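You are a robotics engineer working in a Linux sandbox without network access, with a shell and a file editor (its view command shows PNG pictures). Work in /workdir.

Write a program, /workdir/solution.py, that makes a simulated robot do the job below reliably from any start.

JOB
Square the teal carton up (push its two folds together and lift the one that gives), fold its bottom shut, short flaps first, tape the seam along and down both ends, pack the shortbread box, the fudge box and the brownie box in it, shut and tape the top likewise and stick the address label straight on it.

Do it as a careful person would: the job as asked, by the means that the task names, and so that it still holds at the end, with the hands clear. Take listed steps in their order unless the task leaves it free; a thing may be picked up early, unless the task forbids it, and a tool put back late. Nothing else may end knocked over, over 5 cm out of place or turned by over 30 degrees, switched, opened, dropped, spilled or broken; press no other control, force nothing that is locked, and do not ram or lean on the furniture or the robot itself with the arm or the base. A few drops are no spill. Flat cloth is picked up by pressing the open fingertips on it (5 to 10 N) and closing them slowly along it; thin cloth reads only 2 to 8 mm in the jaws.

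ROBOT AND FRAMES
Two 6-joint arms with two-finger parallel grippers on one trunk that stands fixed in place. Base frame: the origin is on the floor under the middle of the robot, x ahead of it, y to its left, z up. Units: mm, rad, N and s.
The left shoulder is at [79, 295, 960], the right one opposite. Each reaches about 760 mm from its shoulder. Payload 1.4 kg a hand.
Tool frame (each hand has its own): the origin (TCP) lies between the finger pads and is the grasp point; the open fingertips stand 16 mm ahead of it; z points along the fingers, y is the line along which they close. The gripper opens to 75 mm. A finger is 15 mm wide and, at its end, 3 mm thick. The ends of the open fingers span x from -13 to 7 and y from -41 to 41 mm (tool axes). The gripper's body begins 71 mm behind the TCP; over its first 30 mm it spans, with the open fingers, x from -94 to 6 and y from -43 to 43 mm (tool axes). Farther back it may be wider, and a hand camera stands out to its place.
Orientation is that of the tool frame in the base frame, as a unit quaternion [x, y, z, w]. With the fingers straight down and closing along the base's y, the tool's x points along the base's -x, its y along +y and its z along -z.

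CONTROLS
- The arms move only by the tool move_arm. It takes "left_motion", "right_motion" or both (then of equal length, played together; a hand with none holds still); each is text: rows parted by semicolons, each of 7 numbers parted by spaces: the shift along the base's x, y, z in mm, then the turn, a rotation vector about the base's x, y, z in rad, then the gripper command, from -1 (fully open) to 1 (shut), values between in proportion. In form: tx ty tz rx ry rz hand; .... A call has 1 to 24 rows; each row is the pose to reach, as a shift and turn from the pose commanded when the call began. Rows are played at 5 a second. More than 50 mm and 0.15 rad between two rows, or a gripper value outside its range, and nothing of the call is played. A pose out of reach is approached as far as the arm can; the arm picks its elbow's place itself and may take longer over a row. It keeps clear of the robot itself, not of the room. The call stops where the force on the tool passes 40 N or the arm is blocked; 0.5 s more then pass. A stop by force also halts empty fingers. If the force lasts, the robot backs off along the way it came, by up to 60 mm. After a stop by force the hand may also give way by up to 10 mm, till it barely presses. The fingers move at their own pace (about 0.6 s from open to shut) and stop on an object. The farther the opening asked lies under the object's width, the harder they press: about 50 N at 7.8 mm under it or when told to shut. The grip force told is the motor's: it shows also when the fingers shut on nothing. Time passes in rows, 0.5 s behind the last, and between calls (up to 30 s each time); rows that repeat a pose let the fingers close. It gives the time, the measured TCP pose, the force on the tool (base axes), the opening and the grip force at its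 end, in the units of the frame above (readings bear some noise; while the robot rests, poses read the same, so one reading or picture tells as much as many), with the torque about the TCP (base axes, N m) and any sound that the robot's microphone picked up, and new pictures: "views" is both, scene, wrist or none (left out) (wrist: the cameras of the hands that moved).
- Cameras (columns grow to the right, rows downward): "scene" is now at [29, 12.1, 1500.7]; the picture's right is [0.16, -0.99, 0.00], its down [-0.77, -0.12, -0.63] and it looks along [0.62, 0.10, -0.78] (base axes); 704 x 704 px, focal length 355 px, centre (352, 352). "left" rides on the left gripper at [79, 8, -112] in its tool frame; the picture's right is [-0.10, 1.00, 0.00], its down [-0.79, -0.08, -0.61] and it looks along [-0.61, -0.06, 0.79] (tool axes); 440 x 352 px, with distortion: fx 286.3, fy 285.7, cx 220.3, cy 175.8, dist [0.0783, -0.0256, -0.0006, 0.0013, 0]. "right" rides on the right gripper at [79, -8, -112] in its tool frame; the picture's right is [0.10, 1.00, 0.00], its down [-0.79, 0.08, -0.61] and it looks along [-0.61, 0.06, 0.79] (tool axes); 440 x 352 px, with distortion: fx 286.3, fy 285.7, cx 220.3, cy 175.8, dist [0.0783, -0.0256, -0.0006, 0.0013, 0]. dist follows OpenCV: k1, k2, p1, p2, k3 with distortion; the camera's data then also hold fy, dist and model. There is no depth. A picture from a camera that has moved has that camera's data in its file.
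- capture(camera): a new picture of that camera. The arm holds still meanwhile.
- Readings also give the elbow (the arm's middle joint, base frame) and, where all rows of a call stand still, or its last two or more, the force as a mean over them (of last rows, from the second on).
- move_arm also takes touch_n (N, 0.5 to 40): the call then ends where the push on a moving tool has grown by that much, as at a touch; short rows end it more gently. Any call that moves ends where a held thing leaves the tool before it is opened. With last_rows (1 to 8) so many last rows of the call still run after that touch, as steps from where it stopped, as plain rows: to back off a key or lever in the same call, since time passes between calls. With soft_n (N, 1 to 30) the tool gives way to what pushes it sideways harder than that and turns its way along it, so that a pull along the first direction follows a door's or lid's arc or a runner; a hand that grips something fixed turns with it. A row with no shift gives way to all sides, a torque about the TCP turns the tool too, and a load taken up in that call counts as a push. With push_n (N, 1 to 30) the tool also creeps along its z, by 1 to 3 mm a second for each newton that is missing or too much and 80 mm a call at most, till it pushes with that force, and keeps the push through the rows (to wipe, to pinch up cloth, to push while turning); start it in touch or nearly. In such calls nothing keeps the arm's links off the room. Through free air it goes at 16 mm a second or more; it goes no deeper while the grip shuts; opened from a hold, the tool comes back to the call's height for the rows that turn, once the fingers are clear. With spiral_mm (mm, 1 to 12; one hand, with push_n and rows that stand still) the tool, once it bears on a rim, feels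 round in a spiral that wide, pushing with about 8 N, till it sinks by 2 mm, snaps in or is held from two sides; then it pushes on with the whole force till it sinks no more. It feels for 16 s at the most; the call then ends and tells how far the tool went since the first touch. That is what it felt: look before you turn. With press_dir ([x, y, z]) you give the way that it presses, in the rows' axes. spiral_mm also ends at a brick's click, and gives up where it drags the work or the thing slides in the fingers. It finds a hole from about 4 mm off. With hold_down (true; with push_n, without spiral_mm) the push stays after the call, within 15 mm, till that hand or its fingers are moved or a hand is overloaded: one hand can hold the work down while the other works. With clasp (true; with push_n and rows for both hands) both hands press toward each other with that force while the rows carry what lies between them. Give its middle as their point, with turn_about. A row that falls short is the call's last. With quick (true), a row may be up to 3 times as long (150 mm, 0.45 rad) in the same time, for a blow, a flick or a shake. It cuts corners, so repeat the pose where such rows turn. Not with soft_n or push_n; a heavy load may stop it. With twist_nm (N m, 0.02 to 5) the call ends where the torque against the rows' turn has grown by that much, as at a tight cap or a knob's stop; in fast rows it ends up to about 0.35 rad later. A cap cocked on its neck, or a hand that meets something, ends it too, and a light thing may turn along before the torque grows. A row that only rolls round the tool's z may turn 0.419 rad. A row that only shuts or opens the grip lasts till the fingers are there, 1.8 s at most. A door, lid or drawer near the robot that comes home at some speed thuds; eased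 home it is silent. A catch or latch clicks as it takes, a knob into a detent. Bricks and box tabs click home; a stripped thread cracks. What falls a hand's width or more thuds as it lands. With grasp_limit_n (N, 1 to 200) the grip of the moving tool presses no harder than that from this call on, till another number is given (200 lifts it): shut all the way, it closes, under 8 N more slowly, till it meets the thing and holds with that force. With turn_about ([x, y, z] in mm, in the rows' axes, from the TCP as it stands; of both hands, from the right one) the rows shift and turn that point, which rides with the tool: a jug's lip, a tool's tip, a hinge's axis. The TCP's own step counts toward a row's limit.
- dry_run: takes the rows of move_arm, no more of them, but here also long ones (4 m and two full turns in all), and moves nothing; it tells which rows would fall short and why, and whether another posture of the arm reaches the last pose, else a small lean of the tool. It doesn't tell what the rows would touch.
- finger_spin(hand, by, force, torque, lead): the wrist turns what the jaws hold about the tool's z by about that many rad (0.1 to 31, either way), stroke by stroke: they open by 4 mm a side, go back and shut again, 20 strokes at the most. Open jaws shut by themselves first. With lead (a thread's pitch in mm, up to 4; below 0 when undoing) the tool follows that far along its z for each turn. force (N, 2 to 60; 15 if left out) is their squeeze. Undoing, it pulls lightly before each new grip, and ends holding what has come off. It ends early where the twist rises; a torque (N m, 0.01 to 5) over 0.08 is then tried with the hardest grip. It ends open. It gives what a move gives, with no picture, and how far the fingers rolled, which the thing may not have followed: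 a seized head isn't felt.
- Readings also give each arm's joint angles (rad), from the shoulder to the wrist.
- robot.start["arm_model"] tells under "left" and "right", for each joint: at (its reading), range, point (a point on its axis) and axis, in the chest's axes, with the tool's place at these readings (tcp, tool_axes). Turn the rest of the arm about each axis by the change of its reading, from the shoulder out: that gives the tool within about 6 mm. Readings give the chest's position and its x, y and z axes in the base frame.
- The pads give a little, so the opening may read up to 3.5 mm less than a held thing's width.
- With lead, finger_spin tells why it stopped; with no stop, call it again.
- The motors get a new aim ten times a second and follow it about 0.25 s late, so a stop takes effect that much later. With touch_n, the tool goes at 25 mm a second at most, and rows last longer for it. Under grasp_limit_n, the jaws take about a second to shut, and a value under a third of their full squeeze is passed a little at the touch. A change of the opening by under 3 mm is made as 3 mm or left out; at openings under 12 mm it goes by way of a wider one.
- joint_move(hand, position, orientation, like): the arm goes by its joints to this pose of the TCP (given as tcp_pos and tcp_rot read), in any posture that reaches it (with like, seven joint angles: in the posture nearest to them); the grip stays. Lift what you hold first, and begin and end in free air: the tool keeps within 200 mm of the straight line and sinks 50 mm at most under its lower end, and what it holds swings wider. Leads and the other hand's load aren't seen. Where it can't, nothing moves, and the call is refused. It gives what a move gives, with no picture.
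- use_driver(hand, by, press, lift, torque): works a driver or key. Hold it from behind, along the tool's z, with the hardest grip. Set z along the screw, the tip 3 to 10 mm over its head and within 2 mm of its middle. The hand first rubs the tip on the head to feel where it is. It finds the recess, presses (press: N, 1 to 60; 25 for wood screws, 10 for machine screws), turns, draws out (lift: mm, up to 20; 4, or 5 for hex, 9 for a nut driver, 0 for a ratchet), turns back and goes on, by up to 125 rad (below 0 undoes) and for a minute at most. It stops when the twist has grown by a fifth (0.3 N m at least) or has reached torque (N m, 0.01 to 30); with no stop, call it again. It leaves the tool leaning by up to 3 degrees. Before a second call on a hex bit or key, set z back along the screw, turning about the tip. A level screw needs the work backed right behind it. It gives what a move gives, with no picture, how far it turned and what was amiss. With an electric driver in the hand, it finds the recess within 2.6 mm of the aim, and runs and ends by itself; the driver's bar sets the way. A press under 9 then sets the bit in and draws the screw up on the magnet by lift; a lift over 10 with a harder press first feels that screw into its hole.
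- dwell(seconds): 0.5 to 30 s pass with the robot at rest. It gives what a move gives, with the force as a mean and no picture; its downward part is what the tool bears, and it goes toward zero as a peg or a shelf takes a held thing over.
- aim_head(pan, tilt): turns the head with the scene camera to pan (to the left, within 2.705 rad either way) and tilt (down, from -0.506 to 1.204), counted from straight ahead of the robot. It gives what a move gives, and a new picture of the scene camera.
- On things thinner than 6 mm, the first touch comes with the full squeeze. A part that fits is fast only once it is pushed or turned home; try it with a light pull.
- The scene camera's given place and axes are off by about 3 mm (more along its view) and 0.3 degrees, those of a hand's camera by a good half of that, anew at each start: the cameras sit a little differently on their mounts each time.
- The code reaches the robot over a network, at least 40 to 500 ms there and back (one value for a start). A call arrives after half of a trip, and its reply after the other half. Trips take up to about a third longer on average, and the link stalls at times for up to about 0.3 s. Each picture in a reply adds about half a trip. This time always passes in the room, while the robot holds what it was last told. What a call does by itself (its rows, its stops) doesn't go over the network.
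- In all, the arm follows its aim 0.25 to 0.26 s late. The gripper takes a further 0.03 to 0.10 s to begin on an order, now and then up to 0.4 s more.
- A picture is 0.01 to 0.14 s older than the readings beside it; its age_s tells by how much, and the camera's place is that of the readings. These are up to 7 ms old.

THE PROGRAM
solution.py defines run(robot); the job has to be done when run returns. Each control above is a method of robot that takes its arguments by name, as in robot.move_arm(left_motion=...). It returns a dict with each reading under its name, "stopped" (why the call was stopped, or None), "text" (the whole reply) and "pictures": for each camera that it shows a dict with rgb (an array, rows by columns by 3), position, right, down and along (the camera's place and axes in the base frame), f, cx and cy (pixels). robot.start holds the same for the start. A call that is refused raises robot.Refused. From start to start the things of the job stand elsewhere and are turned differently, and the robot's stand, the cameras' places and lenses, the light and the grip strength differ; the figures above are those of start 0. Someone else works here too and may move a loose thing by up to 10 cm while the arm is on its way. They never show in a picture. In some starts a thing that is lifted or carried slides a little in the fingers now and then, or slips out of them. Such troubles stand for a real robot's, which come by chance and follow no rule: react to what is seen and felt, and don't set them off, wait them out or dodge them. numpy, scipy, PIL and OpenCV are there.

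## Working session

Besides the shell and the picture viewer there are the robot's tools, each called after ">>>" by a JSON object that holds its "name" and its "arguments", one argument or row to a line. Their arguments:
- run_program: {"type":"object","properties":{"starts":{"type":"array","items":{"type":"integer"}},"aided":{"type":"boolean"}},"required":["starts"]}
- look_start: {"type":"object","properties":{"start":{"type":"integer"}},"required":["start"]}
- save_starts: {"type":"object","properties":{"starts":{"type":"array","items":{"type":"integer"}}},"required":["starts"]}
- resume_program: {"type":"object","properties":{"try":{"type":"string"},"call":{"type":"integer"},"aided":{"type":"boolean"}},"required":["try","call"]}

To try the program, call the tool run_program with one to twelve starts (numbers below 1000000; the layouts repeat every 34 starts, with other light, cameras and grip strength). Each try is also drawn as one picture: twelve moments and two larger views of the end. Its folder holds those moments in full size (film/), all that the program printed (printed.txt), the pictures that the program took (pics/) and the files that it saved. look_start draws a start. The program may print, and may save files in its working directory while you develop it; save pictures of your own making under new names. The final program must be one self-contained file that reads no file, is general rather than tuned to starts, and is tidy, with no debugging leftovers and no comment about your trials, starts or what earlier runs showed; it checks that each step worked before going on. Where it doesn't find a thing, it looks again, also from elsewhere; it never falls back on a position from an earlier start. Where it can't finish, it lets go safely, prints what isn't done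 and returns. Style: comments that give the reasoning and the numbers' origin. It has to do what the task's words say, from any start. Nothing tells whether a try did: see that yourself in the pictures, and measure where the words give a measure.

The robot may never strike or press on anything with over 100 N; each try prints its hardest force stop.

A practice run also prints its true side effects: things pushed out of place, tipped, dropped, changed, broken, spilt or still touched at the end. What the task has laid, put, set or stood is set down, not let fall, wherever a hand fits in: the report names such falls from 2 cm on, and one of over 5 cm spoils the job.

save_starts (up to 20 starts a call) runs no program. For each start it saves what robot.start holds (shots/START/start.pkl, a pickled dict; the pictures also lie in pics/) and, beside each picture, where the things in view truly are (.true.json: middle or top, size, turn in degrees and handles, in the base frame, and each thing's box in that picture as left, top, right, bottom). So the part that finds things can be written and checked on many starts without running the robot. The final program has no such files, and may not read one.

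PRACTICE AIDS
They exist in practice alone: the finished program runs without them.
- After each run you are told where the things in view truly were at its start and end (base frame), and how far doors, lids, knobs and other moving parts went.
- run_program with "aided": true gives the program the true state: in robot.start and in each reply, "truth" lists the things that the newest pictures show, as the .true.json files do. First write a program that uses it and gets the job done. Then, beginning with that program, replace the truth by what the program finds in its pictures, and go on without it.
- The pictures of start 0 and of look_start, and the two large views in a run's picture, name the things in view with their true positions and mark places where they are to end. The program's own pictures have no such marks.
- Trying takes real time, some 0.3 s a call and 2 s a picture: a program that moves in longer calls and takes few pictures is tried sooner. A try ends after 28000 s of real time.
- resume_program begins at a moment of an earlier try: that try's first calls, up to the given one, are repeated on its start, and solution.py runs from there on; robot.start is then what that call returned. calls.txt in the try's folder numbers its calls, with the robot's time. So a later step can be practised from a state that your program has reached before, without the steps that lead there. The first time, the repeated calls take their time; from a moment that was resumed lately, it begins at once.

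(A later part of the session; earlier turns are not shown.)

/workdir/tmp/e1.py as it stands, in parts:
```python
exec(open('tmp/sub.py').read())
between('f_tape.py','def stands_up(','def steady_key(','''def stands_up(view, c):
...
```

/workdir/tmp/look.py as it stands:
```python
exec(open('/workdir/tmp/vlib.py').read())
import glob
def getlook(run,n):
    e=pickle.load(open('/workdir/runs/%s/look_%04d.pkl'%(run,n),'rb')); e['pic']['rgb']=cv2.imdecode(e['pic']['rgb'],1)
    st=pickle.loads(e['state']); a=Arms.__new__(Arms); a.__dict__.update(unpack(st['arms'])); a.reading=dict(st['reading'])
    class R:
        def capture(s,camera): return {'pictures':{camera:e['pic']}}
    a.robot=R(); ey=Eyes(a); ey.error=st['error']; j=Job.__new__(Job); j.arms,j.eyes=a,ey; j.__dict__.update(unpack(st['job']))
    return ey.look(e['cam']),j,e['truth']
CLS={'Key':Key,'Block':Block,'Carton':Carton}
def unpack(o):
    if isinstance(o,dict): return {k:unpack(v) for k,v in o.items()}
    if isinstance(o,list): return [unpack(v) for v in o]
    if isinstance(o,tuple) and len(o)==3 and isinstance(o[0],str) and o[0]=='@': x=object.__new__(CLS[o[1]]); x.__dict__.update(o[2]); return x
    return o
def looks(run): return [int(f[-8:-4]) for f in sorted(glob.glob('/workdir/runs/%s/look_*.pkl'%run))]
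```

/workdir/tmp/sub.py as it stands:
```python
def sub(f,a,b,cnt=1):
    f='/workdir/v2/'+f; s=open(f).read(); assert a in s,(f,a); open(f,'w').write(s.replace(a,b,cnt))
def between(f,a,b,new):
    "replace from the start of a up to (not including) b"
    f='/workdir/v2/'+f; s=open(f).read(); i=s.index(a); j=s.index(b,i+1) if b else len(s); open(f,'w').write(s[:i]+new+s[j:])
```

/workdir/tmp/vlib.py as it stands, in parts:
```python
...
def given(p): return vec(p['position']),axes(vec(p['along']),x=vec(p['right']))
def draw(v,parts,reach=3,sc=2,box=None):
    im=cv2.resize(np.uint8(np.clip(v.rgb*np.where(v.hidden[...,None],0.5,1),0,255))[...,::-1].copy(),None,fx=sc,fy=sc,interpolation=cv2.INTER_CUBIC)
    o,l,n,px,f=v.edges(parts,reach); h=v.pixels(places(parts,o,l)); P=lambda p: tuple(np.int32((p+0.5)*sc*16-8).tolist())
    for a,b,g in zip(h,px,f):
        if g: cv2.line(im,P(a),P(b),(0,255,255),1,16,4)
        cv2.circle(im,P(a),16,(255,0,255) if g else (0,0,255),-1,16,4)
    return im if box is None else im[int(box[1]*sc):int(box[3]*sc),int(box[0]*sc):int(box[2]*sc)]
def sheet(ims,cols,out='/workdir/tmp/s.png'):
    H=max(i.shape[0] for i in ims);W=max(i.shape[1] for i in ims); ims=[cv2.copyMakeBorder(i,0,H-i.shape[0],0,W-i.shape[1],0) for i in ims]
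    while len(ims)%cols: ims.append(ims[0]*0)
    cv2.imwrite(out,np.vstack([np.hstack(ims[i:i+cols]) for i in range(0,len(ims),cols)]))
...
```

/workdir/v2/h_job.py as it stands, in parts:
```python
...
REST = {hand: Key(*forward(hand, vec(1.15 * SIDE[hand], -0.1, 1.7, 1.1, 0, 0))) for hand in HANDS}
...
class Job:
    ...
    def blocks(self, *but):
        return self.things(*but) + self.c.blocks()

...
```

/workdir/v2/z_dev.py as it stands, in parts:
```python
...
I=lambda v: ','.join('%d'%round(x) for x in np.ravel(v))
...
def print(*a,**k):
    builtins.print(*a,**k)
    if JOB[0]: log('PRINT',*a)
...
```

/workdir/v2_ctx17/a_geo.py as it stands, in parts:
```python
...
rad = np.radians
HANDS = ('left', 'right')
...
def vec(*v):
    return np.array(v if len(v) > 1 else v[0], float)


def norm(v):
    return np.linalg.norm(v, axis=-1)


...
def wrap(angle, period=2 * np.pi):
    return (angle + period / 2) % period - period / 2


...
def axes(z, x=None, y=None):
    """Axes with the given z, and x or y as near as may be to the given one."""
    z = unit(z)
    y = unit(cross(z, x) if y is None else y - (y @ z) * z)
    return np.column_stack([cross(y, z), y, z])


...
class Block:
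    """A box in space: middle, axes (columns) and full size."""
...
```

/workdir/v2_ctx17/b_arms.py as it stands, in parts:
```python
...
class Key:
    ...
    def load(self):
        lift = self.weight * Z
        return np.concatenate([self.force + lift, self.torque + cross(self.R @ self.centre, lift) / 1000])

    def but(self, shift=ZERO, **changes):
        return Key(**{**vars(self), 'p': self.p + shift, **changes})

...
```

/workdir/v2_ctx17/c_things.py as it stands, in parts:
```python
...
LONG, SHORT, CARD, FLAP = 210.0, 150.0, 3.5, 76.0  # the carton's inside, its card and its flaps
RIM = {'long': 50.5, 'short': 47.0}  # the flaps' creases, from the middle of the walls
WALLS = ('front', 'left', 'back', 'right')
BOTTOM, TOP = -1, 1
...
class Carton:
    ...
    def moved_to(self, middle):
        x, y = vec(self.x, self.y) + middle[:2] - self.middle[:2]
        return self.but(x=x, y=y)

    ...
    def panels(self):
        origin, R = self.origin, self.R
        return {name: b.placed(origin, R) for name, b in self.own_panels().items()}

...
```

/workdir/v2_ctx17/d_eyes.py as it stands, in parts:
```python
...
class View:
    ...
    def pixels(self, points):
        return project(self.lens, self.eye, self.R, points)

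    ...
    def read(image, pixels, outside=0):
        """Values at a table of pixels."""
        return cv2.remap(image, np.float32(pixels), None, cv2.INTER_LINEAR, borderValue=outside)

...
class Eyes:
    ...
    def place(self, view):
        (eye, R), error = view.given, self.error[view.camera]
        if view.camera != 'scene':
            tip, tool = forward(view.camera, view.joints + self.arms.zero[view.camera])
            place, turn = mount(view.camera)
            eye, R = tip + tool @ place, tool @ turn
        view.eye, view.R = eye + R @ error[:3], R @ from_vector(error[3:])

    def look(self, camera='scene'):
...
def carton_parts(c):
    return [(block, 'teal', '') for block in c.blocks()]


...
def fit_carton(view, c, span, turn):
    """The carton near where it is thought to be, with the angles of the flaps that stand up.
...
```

```bash
cd /workdir && sed -n 235,345p v2/d_eyes.py
```

```text
        amount[(x < edge + 100) | (y < -300)] = 0
    found = []
    while len(found) < 4 and amount.max() > 0.015:
        i = np.unravel_index(amount.argmax(), x.shape)
        found.append((x[i], y[i]))
        amount[np.hypot(x - x[i], y - y[i]) < 0.8 * size] = 0
    return found


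def fit(view, model, around, span, turn):
    """x, y and yaw of a thing that lies near a guess, and the share of its visible outline that fits the picture."""
    grain = max(1, 1.5 * view.lens[0] / norm(vec(*around[:2], TABLE) - view.eye))  # no finer than 1.5 mm

    def stage(v):  # a flat view also shows by how much its camera's height is off
        return [(block.placed(v[3] * Z, np.eye(3)), *colours) for block, *colours in model(*v[:3])]
    found = [refine([view], stage, np.r_[first, 0], (10, 10, 0.2, 1.5), np.int32(grain * vec(5, 3, 2.4)), 0.6 * grain)
             for first in search(view, model, vec(around), span, turn, grain)[:4]]
    x, shares = max(found, key=lambda fitted: fitted[1][0])
    return x[:3], shares[0]


def table_edge(view):
    """The x of the table's front edge, where the dark floor gives way to the light top."""
    x, y = np.meshgrid(np.arange(170, 480, 2.0), np.arange(-450, 450, 6.0), indexing='ij')
    light = view.read(view.rgb.max(2), view.pixels(np.stack([x, y, np.full_like(x, TABLE)], -1)))
    profile = np.median(light, 1)
    return x[3 + np.argmax(profile[6:] / (profile[:-6] + 30)), 0]


def mount(hand):
    """A hand camera's place and axes in the tool's axes, from the fingertips, as the robot's data give them."""
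    place = vec(79, 7.9 * SIDE[hand], -128.3)
    along = vec(0, 0, -25.6) - place
    return place, axes(along, x=cross(along, Z))


FINGER = vec([[x, y, -back] for back, x0 in ((0, -8), (22, -25), (70, -92)) for x in (x0, 7) for y in (0, 3 + 0.29 * back)])
LIMB_BALLS = vec([[0, 0, z, 62] for z in (0, 70, 140, 210)])  # the upper arm


class Eyes:
    """The three cameras. The scene camera's head is aimed once, so that its error stays the same."""

    def __init__(self, arms):
        self.arms = arms
        self.error = {camera: np.zeros(6) for camera in ('scene',) + HANDS}  # of each one's place and axes

    def place(self, view):
        (eye, R), error = view.given, self.error[view.camera]
        if view.camera != 'scene':
            tip, tool = forward(view.camera, view.joints + self.arms.zero[view.camera])
            place, turn = mount(view.camera)
            eye, R = tip + tool @ place, tool @ turn
        view.eye, view.R = eye + R @ error[:3], R @ from_vector(error[3:])

    def look(self, camera='scene'):
        arms = self.arms
        picture = arms.note(arms.robot.capture(camera=camera))['pictures'][camera]
        view = View(picture, vec(picture['position']), axes(vec(picture['along']), x=vec(picture['right'])))
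        view.camera, view.given = camera, (view.eye, view.R)
        view.joints = None if camera == 'scene' else arms.read_joints(camera)
        self.place(view)
        for hand in HANDS:
            q, width = arms.joints(hand), arms.opening(hand)
            (top, upper), _, _, (tip, R) = links(hand, q)
            for side in (-1, 1):
                if camera in (hand, 'scene') or (tip - view.eye) @ view.R[:, 2] > 110:
                    view.hide_hull(tip + ((FINGER + width / 2 * Y) * (1, side, 1)) @ R.T)
            if hand == camera:
                view.hidden[266:] = 1  # the gripper's body
            else:
                view.hide_balls(arm_balls(hand, q[None], vec([width]))[0], np.minimum(RADII, 52))
                view.hide_balls(top + LIMB_BALLS[:, :3] @ upper.T, LIMB_BALLS[:, 3])
        return view

    def calibrate(self, views, flat):
        """The joints' zero errors and the cameras', from pictures of the flat carton."""
        errors = *self.error.values(), *self.arms.zero.values()

        def stage(x):
            for error, value in zip(errors, x[3:].reshape(5, 6)):
                error[:] = value
            for view in views:
                self.place(view)
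            return carton_parts(flat.but(x=x[0], y=x[1], yaw=x[2]))
        camera, joints = np.r_[2, 2, 3, rad([0.25] * 3)], rad([1, 1, 1, 2.5, 2.5, 3.5])
        doubt = np.r_[20, 20, 0.05, camera, 0.6 * camera, 0.6 * camera, joints, joints]
        first = np.r_[flat.x, flat.y, flat.yaw, np.zeros(30)]
        x, shares = refine(views, stage, first, doubt, (40, 30, 20, 12, 8, 6, 5), 1.5, first + np.r_[0, 0, 0, np.ravel(errors)])
        stage(x)
        return flat.but(x=x[0], y=x[1], yaw=x[2]), shares


def look_key(hand, at, turn, dip, distance, roll, width=0.0):
    """A hand's camera looks at a point: over the shut fingers, or between the open ones."""
    sight = heading(azimuth(at - shoulder(hand)) + turn, dip)
    R = axes(sight, x=-Z) @ spin(2, roll) @ spin(1, rad(37.7 if width else 21))
    return Key(at - distance * sight - R @ mount(hand)[0], R, width)


def plan_look(at, distance, blocks, screens, avoid):
    """The hand and key for a steep view of a point, past the screens, and from elsewhere than the places to avoid."""
    def margins(hand, v):
        key = look_key(hand, at, *v)
        eye = key.p + key.R @ mount(hand)[0]
        free = min([b.distance(np.linspace(at, eye, 8)[1:]).min() for b in screens], default=99)
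        anew = min([norm(unit(eye - at) - unit(other - at)) for other in avoid], default=1)
        return np.r_[rate({hand: [key]}, blocks, spare=0) - 10, 35 * v[1], 35 + (distance - v[2]) / 4, free - 25, 10 + 40 * anew]
    firsts = [(0, 0.8), (0, 1.2)] + [(-0.8, 0.9), (0.8, 0.9)] * bool(avoid)
    choices = [(hand, [*first, distance, 0], [-1.2, 0.6, distance - 20, -1.5], [1.2, 1.5, distance + 80, 1.5]) for hand in HANDS for first in firsts]
    hand, v, _ = best_of(margins, choices, 50, 2)
```

```bash
cd /workdir && sed -n 345,425p v2/d_eyes.py; cat > tmp/u6.py <<'E'
exec(open('/workdir/tmp/look.py').read())
ims=[]
for run,n in (('106_start107',330),('110_start107',345),('106_start50',279)):
    v,j,T=getlook(run,n); c,sh=fit_carton(v,j.c,30,0.2); print(I(c.middle),np.degrees(c.yaw),np.degrees(c.shear),sh,T.get('teal carton'))
    p=v.pixels(c.middle); ims.append(draw(v,carton_parts(c),3,3.4,(p[0]-75,p[1]-75,p[0]+75,p[1]+75)))
sheet(ims,3)
E
OMP_NUM_THREADS=1 python3 tmp/u6.py
```

```text
    hand, v, _ = best_of(margins, choices, 50, 2)
    return hand, look_key(hand, at, *v)


def calibration_keys(hand, flat, blocks, near):
    """Views of the flat carton, whole or of its corners, from postures that differ as much as may be."""
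    rng = np.random.default_rng(0)
    points = [flat.middle + near * flat.R @ vec(*rng.choice((-1, 1), 2) * (150, 95), 0) for _ in range(300)]
    ways = rng.uniform([-1.2, 0.65, 200 if near else 300, -1.9], [1.2, 1.45, 240 if near else 380, 1.9], (300, 4))
    keys = [look_key(hand, at, *way, 75) for at, way in zip(points, ways)]
    q, _, room = solve(hand, keys)
    good = [i for i in np.flatnonzero(room > 0.2) if rate({hand: [keys[i]]}, blocks, spare=0).min() > 20]
    chosen = [good[np.argmin(norm(q[good] - q[good].mean(0)))]]
    while len(chosen) < 4:
        chosen.append(good[np.argmax(cdist(q[good], q[chosen]).min(1))])
    return [keys[i] for i in chosen]


def carton_parts(c):
    return [(block, 'teal', '') for block in c.blocks()]


def disc(middle, radius, height):
    """A wheel about z, as six spokes."""
    return [Block(middle, spin(2, a), (1.97 * radius, 0.53 * radius, height)) for a in np.arange(6) * np.pi / 6]


GUN_PARTS = ([(HANDLE, 'red', 'red')] + [(b, 'red', 'red') for b in disc((-113, 58, 2), 36, 50)]
             + [(b, 'tan', '') for b in disc((-113, 58, 0), 55, 48)])


def gun_parts(roller, G):
    return [(block.placed(roller, G), *colours) for block, *colours in GUN_PARTS]


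# What is looked for on the table: its model, its colour with the height and width at which that lies, and how it may be turned.
LOOKS = {'carton': (lambda *v: carton_parts(flat_at(*v)), 'teal', 8, 260, -np.pi / 2, rad(50)),
         'tape gun': (lambda *v: gun_parts(*gun_at(*v)), 'red', 50, 120, 0.5, np.pi / 2),
         'label': (lambda *v: [(label_at(*v), 'white', '')], 'white', 75, 64, 0, rad(45)),
         'tray': (lambda *v: [(tray_at(*v), 'tan', 'tan')], 'tan', 16, 200, 0, rad(10))}
for box, paint in zip(BOXES, ('yellow', 'pink', 'blue')):
    LOOKS[box] = (lambda *v, box=box, paint=paint: [(box_at(box, *v), paint, paint)], paint, 25, 80, 0, np.pi / 2)


def handle_parts(*place):
    """From close by only the gun's handle is to be trusted: the roll's face may mirror the light."""
    return gun_parts(*gun_at(*place))[:1]


def find(view, name, edge):
    """Places on the table where a thing may lie, the likeliest first, each with the share of its whole outline that fits."""
    model, colour, height, size, yaw, turn = LOOKS[name]
    found = [fit(view, model, (*spot, yaw), 0.2 * size + 15, turn) for spot in spots(view, colour, height, size, edge)]
    found = [(place, share * view.coverage(model(*place))) for place, share in found]
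    return sorted([f for f in found if f[1] > 0.2], key=lambda f: -f[1])


def fit_carton(view, c, span, turn):
    """The carton near where it is thought to be, with the angles of the flaps that stand up.

    Until its short flaps are folded, it may spring back out of square.
    """
    flaps = [name for name, angle in c.flaps.items() if c.turns % 2 and name[0] == upper_end(c) and angle < rad(65)]
    flaps += [(BOTTOM, 'back')] * bool(c.turns == 0 and c.flaps[BOTTOM, 'back'])
    loose = (BOTTOM, 'left') in flaps or (c.turns == 0 and c.shear > rad(15))

    def state(x, y, yaw, shear=c.shear, *angles):
        return c.but(yaw=yaw, shear=shear, flaps={**c.flaps, **dict(zip(flaps, angles))}).moved_to(vec(x, y))
    place = search(view, lambda *v: carton_parts(state(*v)), vec(*c.middle[:2], c.yaw), span, turn, 1.5)[0]
    x, shares = refine([view], lambda v: carton_parts(state(*v)), np.r_[place, c.shear, [c.flaps[name] for name in flaps]],
                       np.r_[10, 10, 0.1, 0.1 if loose else 1e-4, [0.12] * len(flaps)], (7, 5, 3, 2), 0.6)
    return state(*x), shares[0]


def likeliest(view, states, span, turn):
    """Of several states of the carton, the one that fits best; in a near tie, the first."""
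    fits = [fit_carton(view, c, span, turn) for c in states]
    return max(fits, key=lambda fitted: fitted[1] + 0.03 * (fitted is fits[0]))
489,-132,866 -43.45513329513115 89.99997854024896 0.6417910447761194 {'name': 'teal carton', 'centre': [554.0, -70.0, 866.0], 'size': [210.0, 101.0, 4.0], 'yaw': 131.0, 'tilt': 90, 'foot_top_z': [816.0, 917.0]}
492,-135,866 -42.52207821113623 89.99997267172684 0.6363636363636364 {'name': 'teal carton', 'centre': [558.0, -72.0, 866.0], 'size': [210.0, 101.0, 4.0], 'yaw': 132.0, 'tilt': 90, 'foot_top_z': [816.0, 917.0]}
485,-140,866 -42.327797065206056 89.99992867300462 0.7571428571428571 None
```

View /workdir/tmp/s.png

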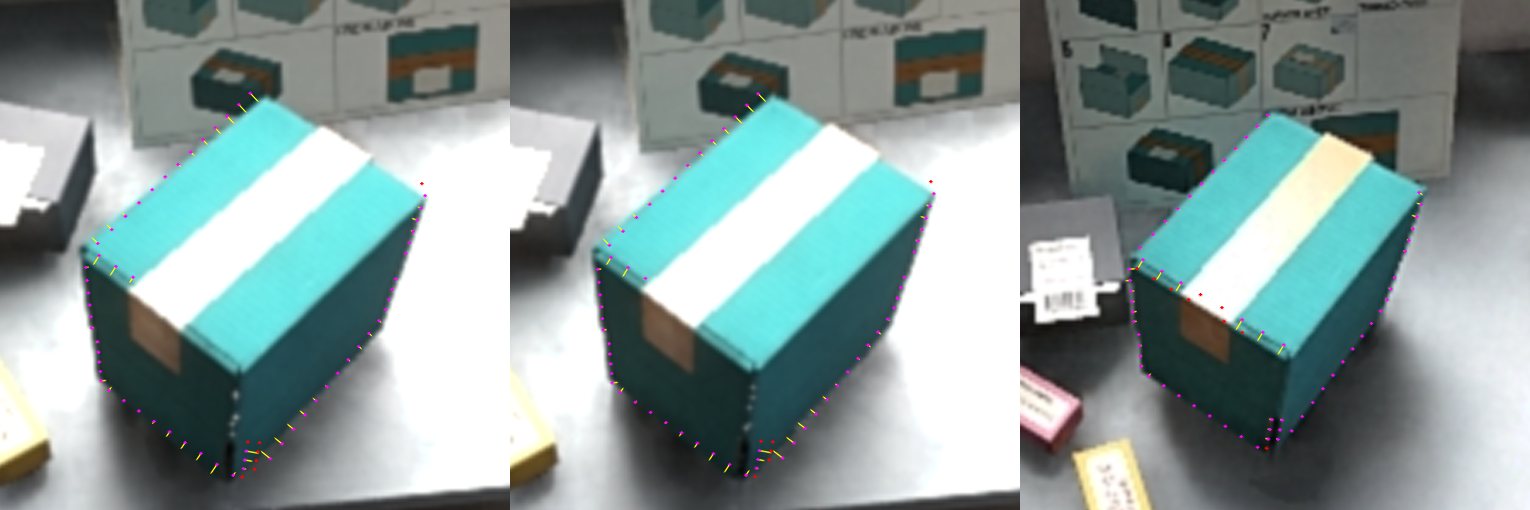

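```bash
cd /workdir && python3 - <<'E'
exec(open('tmp/sub.py').read())
sub('d_eyes.py','''def carton_parts(c):
    return [(block, 'teal', '') for block in c.blocks()]
''','''def carton_parts(c):
    """The carton's panels; the four flaps of a shut end show as one."""
    shut = [end for end in (BOTTOM, TOP) if min(c.flaps[end, wall] for wall in WALLS) > rad(85)]
    R = axes(c.R[:, 1], x=c.R[:, 0])
    lids = [Block(c.middle + end * RIM['long'] * R[:, 2], R, (LONG + 2 * CARD, SHORT + 2 * CARD, CARD)) for end in shut]
    return [(block, 'teal', '') for block in lids + [b for name, b in c.panels().items() if name[0] not in shut]]
''')
E
cat > tmp/u7.py <<'E'
exec(open('/workdir/tmp/look.py').read())
import sys
new=carton_parts; old=lambda c:[(b,'teal','') for b in c.blocks()]
for run in sys.argv[1:]:
    out=[]
    for n in looks(run):
        e=pickle.load(open('/workdir/runs/%s/look_%04d.pkl'%(run,n),'rb'))
        if e['cam']!='scene': continue
        st=unpack(pickle.loads(e['state'])); c=st['job']['c']
        if c is None or c.flaps[BOTTOM,'back']<1.5: continue
        if c.turns==3 and c.flaps[TOP,'back']<1.5 and n%4: continue
        v,j,T=getlook(run,n)
        if max(norm(j.arms.goal[h].p-REST[h].p) for h in HANDS)>1: continue
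        ys=[t['yaw'] for k,t in T.items() if k=='teal carton' and 'yaw' in t]
        if not ys: continue
        s='%d t%d%s'%(n,c.turns,'c'*(c.flaps[TOP,'back']>1.5))
        for carton_parts in (old,new):
            f,sh=fit_carton(v,c,30,0.2); s+=' %d/%d'%(100*sh,round(wrap(np.degrees(f.yaw)-ys[0],180)))
        out.append(s)
    print(run,' | '.join(out),flush=True)
E
(OMP_NUM_THREADS=1 python3 tmp/u7.py 106_start107 110_start107 106_start67 106_start80 > tmp/a.txt &  OMP_NUM_THREADS=1 python3 tmp/u7.py 106_start36 106_start94 106_start69 > tmp/b.txt; wait); cat tmp/a.txt tmp/b.txt
```

```text
106_start107 330 t1 64/6 54/5 | 346 t2 68/0 78/0 | 352 t2 68/0 74/0 | 362 t2 60/1 72/1 | 368 t2 63/-1 70/0 | 384 t3 7/2 12/2 | 388 t2 36/-4 47/-5
110_start107 339 t1 60/0 47/1 | 345 t1 63/5 52/6 | 360 t2 46/-3 58/-1 | 366 t1 52/3 52/3 | 380 t2 81/0 76/0 | 386 t2 79/0 75/0Traceback (most recent call last):
  File "/workdir/tmp/u7.py", line 16, in <module>
    s='%d t%d%s'%(n,c.turns,'c'*(c.flaps[TOP,'back']>1.5))
                            ~~~^^~~~~~~~~~~~~~~~~~~~~~~~~
TypeError: can't multiply sequence by non-int of type 'numpy.bool'
Traceback (most recent call last):
  File "/workdir/tmp/u7.py", line 16, in <module>
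    s='%d t%d%s'%(n,c.turns,'c'*(c.flaps[TOP,'back']>1.5))
                            ~~~^^~~~~~~~~~~~~~~~~~~~~~~~~
TypeError: can't multiply sequence by non-int of type 'numpy.bool'
```

```bash
cd /workdir && sed -i "s/'c'\*(c.flaps\[TOP,'back'\]>1.5)/'c'*int(c.flaps[TOP,'back']>1.5)/" tmp/u7.py; sed -i "s/('110_start107',345),('106_start50',279)/('110_start107',366),('106_start50',279)/" tmp/u6.py; OMP_NUM_THREADS=1 python3 tmp/u6.py; python3 - <<'E'
import pickle
for r,n in (('106_start107',330),('106_start107',329),('110_start107',332)):
    try: e=pickle.load(open('/workdir/runs/%s/look_%04d.pkl'%(r,n),'rb'))
    except Exception: continue
    print([(k[12:],t['centre'],t.get('now')) for k,t in e['truth'].items() if k.startswith('teal')])
E
```

```text
487,-131,866 -43.535536546062566 89.99996587756549 0.5454545454545454 {'name': 'teal carton', 'centre': [554.0, -70.0, 866.0], 'size': [210.0, 101.0, 4.0], 'yaw': 131.0, 'tilt': 90, 'foot_top_z': [816.0, 917.0]}
490,-133,866 -67.85474285006512 89.9999615240169 0.5205479452054794 {'name': 'teal carton', 'centre': [577.0, -108.0, 866.0], 'size': [210.0, 101.0, 4.0], 'yaw': 109.0, 'tilt': 90, 'foot_top_z': [816.0, 917.0]}
484,-139,866 -42.208618115725336 89.9999286796802 0.8656716417910447 NoneTraceback (most recent call last):
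  File "<stdin>", line 5, in <module>
KeyError: 'centre'
```

View /workdir/tmp/s.png

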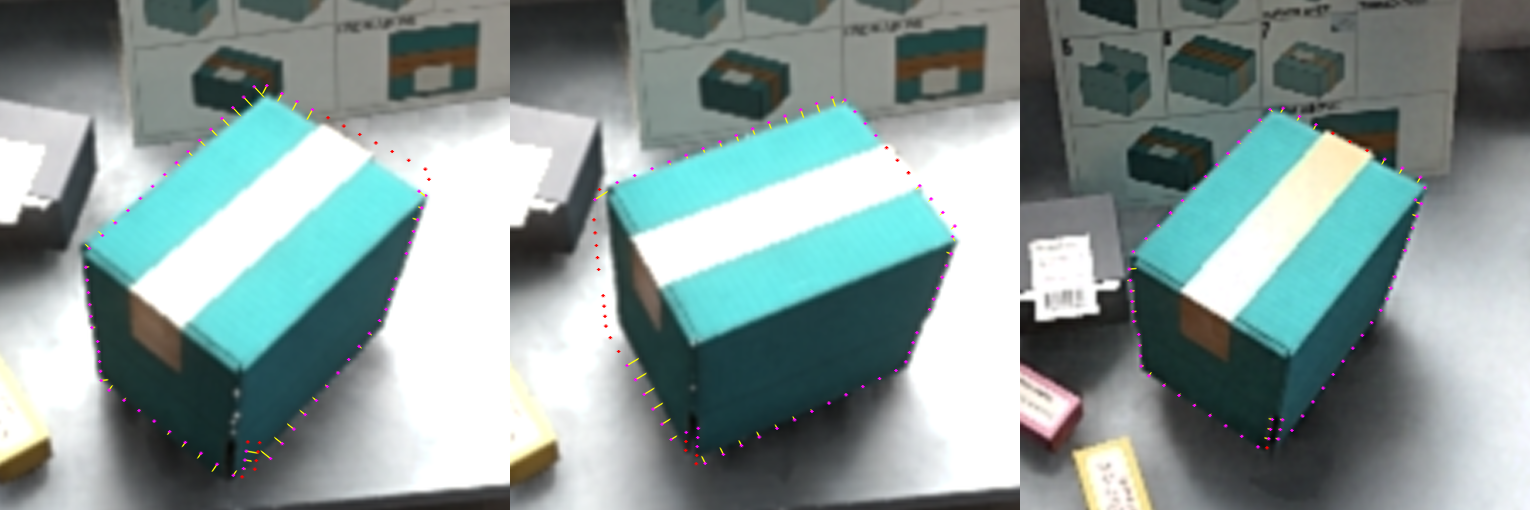

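```bash
cd /workdir && grep -h calib runs/106_start*/log.txt | cut -c1-200 | awk 'NR%2==0' | sed 's/f0,0,0,0//g; s/t0 s2//g'; cat > tmp/u8.py <<'E'
exec(open('/workdir/tmp/look.py').read())
ims=[]
run,n='110_start107',366
v,j,T=getlook(run,n); print(j.eyes.error['scene'][:3].round(1),np.degrees(j.eyes.error['scene'][3:]).round(2),v.given[0],v.lens)
print([(k[12:],t.get('centre'),t.get('now')) for k,t in T.items() if k.startswith('teal')])
c=j.c.but(yaw=rad(-71)); c=c.moved_to(vec(577,-108)-76.75*vec(np.cos(rad(19)),np.sin(rad(19))))
for cal in (0,1):
    if cal: j.eyes.place(v)
    else: v.eye,v.R=v.given
    p=v.pixels(c.middle); ims.append(draw(v,carton_parts(c),3,3.4,(p[0]-75,p[1]-75,p[0]+75,p[1]+75)))
sheet(ims,2)
E
OMP_NUM_THREADS=1 python3 tmp/u8.py
```

```text
87 calib 493,-297 y-59   true 508,-289 y-59   100,100,98,98,98,88,100,100,67,100,100,90,100,100,96,100,97 [ 1.   0.7 -1.1] [-1.2  0.5 -0.1  1.2  0.9 -0.1] [-0.6  0.6  0.1  3.
87 calib 442,-156 y-93   true 434,-149 y-93   100,95,100,99,99,98,100,100,100,100,89,86,98,100,100,100,97 [ 0.3 -2.  -0.1] [-0.5  0.3 -0.2 -3.9 -1.6  2.6] [-1.7 -0.4  0.8 -2.
83 calib 424,-239 y-91   true 437,-234 y-90   100,96,99,97,99,99,100,98,100,97,100,100,100,100,96,100,94 [ 1.   0.8 -0.7] [-0.7  0.3  0.4 -0.5 -1.1  1.2] [-0.9 -0.6  1.6  0.9
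75 calib 506,-307 y-97   true 513,-299 y-97   99,100,100,99,100,100,100,100,100,100,100,99,100,100,9,88,100 [ 1.2  1.  -1. ] [-0.2  0.3 -0.1  0.5 -1.2 -2.7] [-0.4  0.5 -0.3  
80 calib 402,-83 y-85   true 405,-78 y-85   100,100,100,97,97,99,100,100,91,83,100,100,100,100,100,100,81 [ 0.2  1.1 -0.7] [-0.6 -0.4  0.2 -0.6  0.  -2.5] [-0.8 -0.4  1.  -0.
73 calib 385,-228 y-86   true 392,-224 y-85   100,100,100,99,99,100,100,100,100,96,100,99,100,100,100,100,100 [ 0.9  0.8 -0.9] [-0.6 -0.3  0.6 -0.6  0.2 -1.3] [-1.3  0.1  0.4
103 calib 367,-277 y-89   true 375,-280 y-90   100,100,100,100,100,99,100,100,100,94,100,100,72,100,100,100,100 [-0.2  0.6 -0.8] [ 0.9  0.9 -0.3  4.7  0.3  1.4] [ 1.7  0.1  0
73 calib 371,-188 y-91   true 375,-180 y-90   100,99,99,99,96,100,89,100,100,100,93,100,100,100,91,100,97 [ 1.1  0.7 -0.9] [-0.7 -0.5  0.6 -2.4 -1.  -5.5] [-1.7 -0.1  0.7  0.
98 calib 480,-307 y-88   true 498,-299 y-87   75,99,100,100,98,96,100,100,100,100,94,100,88,100,100,100,94 [ 1.3  1.1 -0.8] [-0.6 -0.1  0.5  1.4 -1.3  2.1] [-0.9 -0.   1.   3
114 calib 382,-81 y-103   true 384,-83 y-103   100,100,100,100,100,82,100,99,99,93,100,100,96,96,100,100,100 [-0.6  1.1 -1.5] [-0.3 -0.   0.1  0.4  1.3  1.6] [ 0.4 -0.6  0.7 
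[ 1.   0.7 -1.1] [-0.17  0.3   0.05] [  25.1   -7.2 1490.3] (301.0, 301.0, 351.5, 351.5, [0, 0, 0, 0, 0])
[('', [577.0, -108.0, 866.0], None), ('inside', None, None)]
```

View /workdir/tmp/s.png

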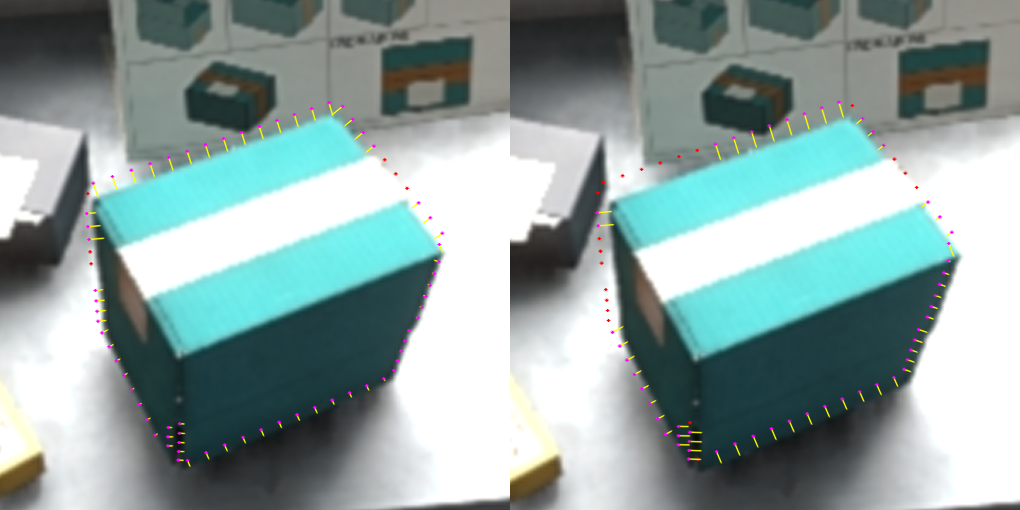

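```bash
cd /workdir; ls; wc -l v2/*.py; cat tmp/mk.sh; ls runs | tail -30
```

```text
__pycache__
pics
runs
shots
solution.py
src
start0
tmp
v2
v2_ctx14
v2_ctx17
v2_old
   196 v2/a_geo.py
   350 v2/b_arms.py
    37 v2/c1.py
   138 v2/c_things.py
   426 v2/d_eyes.py
   347 v2/e_steps.py
   253 v2/f_tape.py
   125 v2/g_pack.py
   811 v2/h_job.py
    15 v2/i_run.py
     5 v2/r1.py
    17 v2/r2.py
     6 v2/r3.py
    11 v2/r4.py
    20 v2/r5.py
    12 v2/r6.py
    12 v2/r7.py
    20 v2/r8.py
    15 v2/r9.py
    83 v2/x_dev.py
   130 v2/y1.py
    90 v2/y2.py
   130 v2/z_dev.py
  3249 total
#!/bin/bash
# mk.sh [upto] [markfile] [extra]
cd /workdir; cat v2/[a-h]_*.py v2/z_dev.py $3 > solution.py
echo "UPTO=${1:-99}" >> solution.py
if [ -n "$2" ]; then python3 -c "print('MARK=%r'%open('$2','rb').read())" >> solution.py; fi
python3 -m py_compile solution.py
094_start46
094_start54
094_start58
094_start60
094_start73
095_start35
096_start35
097_start37
098_start37
099_start37
100_start37
101_start37
102_start37
103_start37
104_start37
105_start37
106_start107
106_start36
106_start50
106_start57
106_start67
106_start69
106_start71
106_start77
106_start80
106_start94
107_start50
108_start67
109_start67
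110_start107
```

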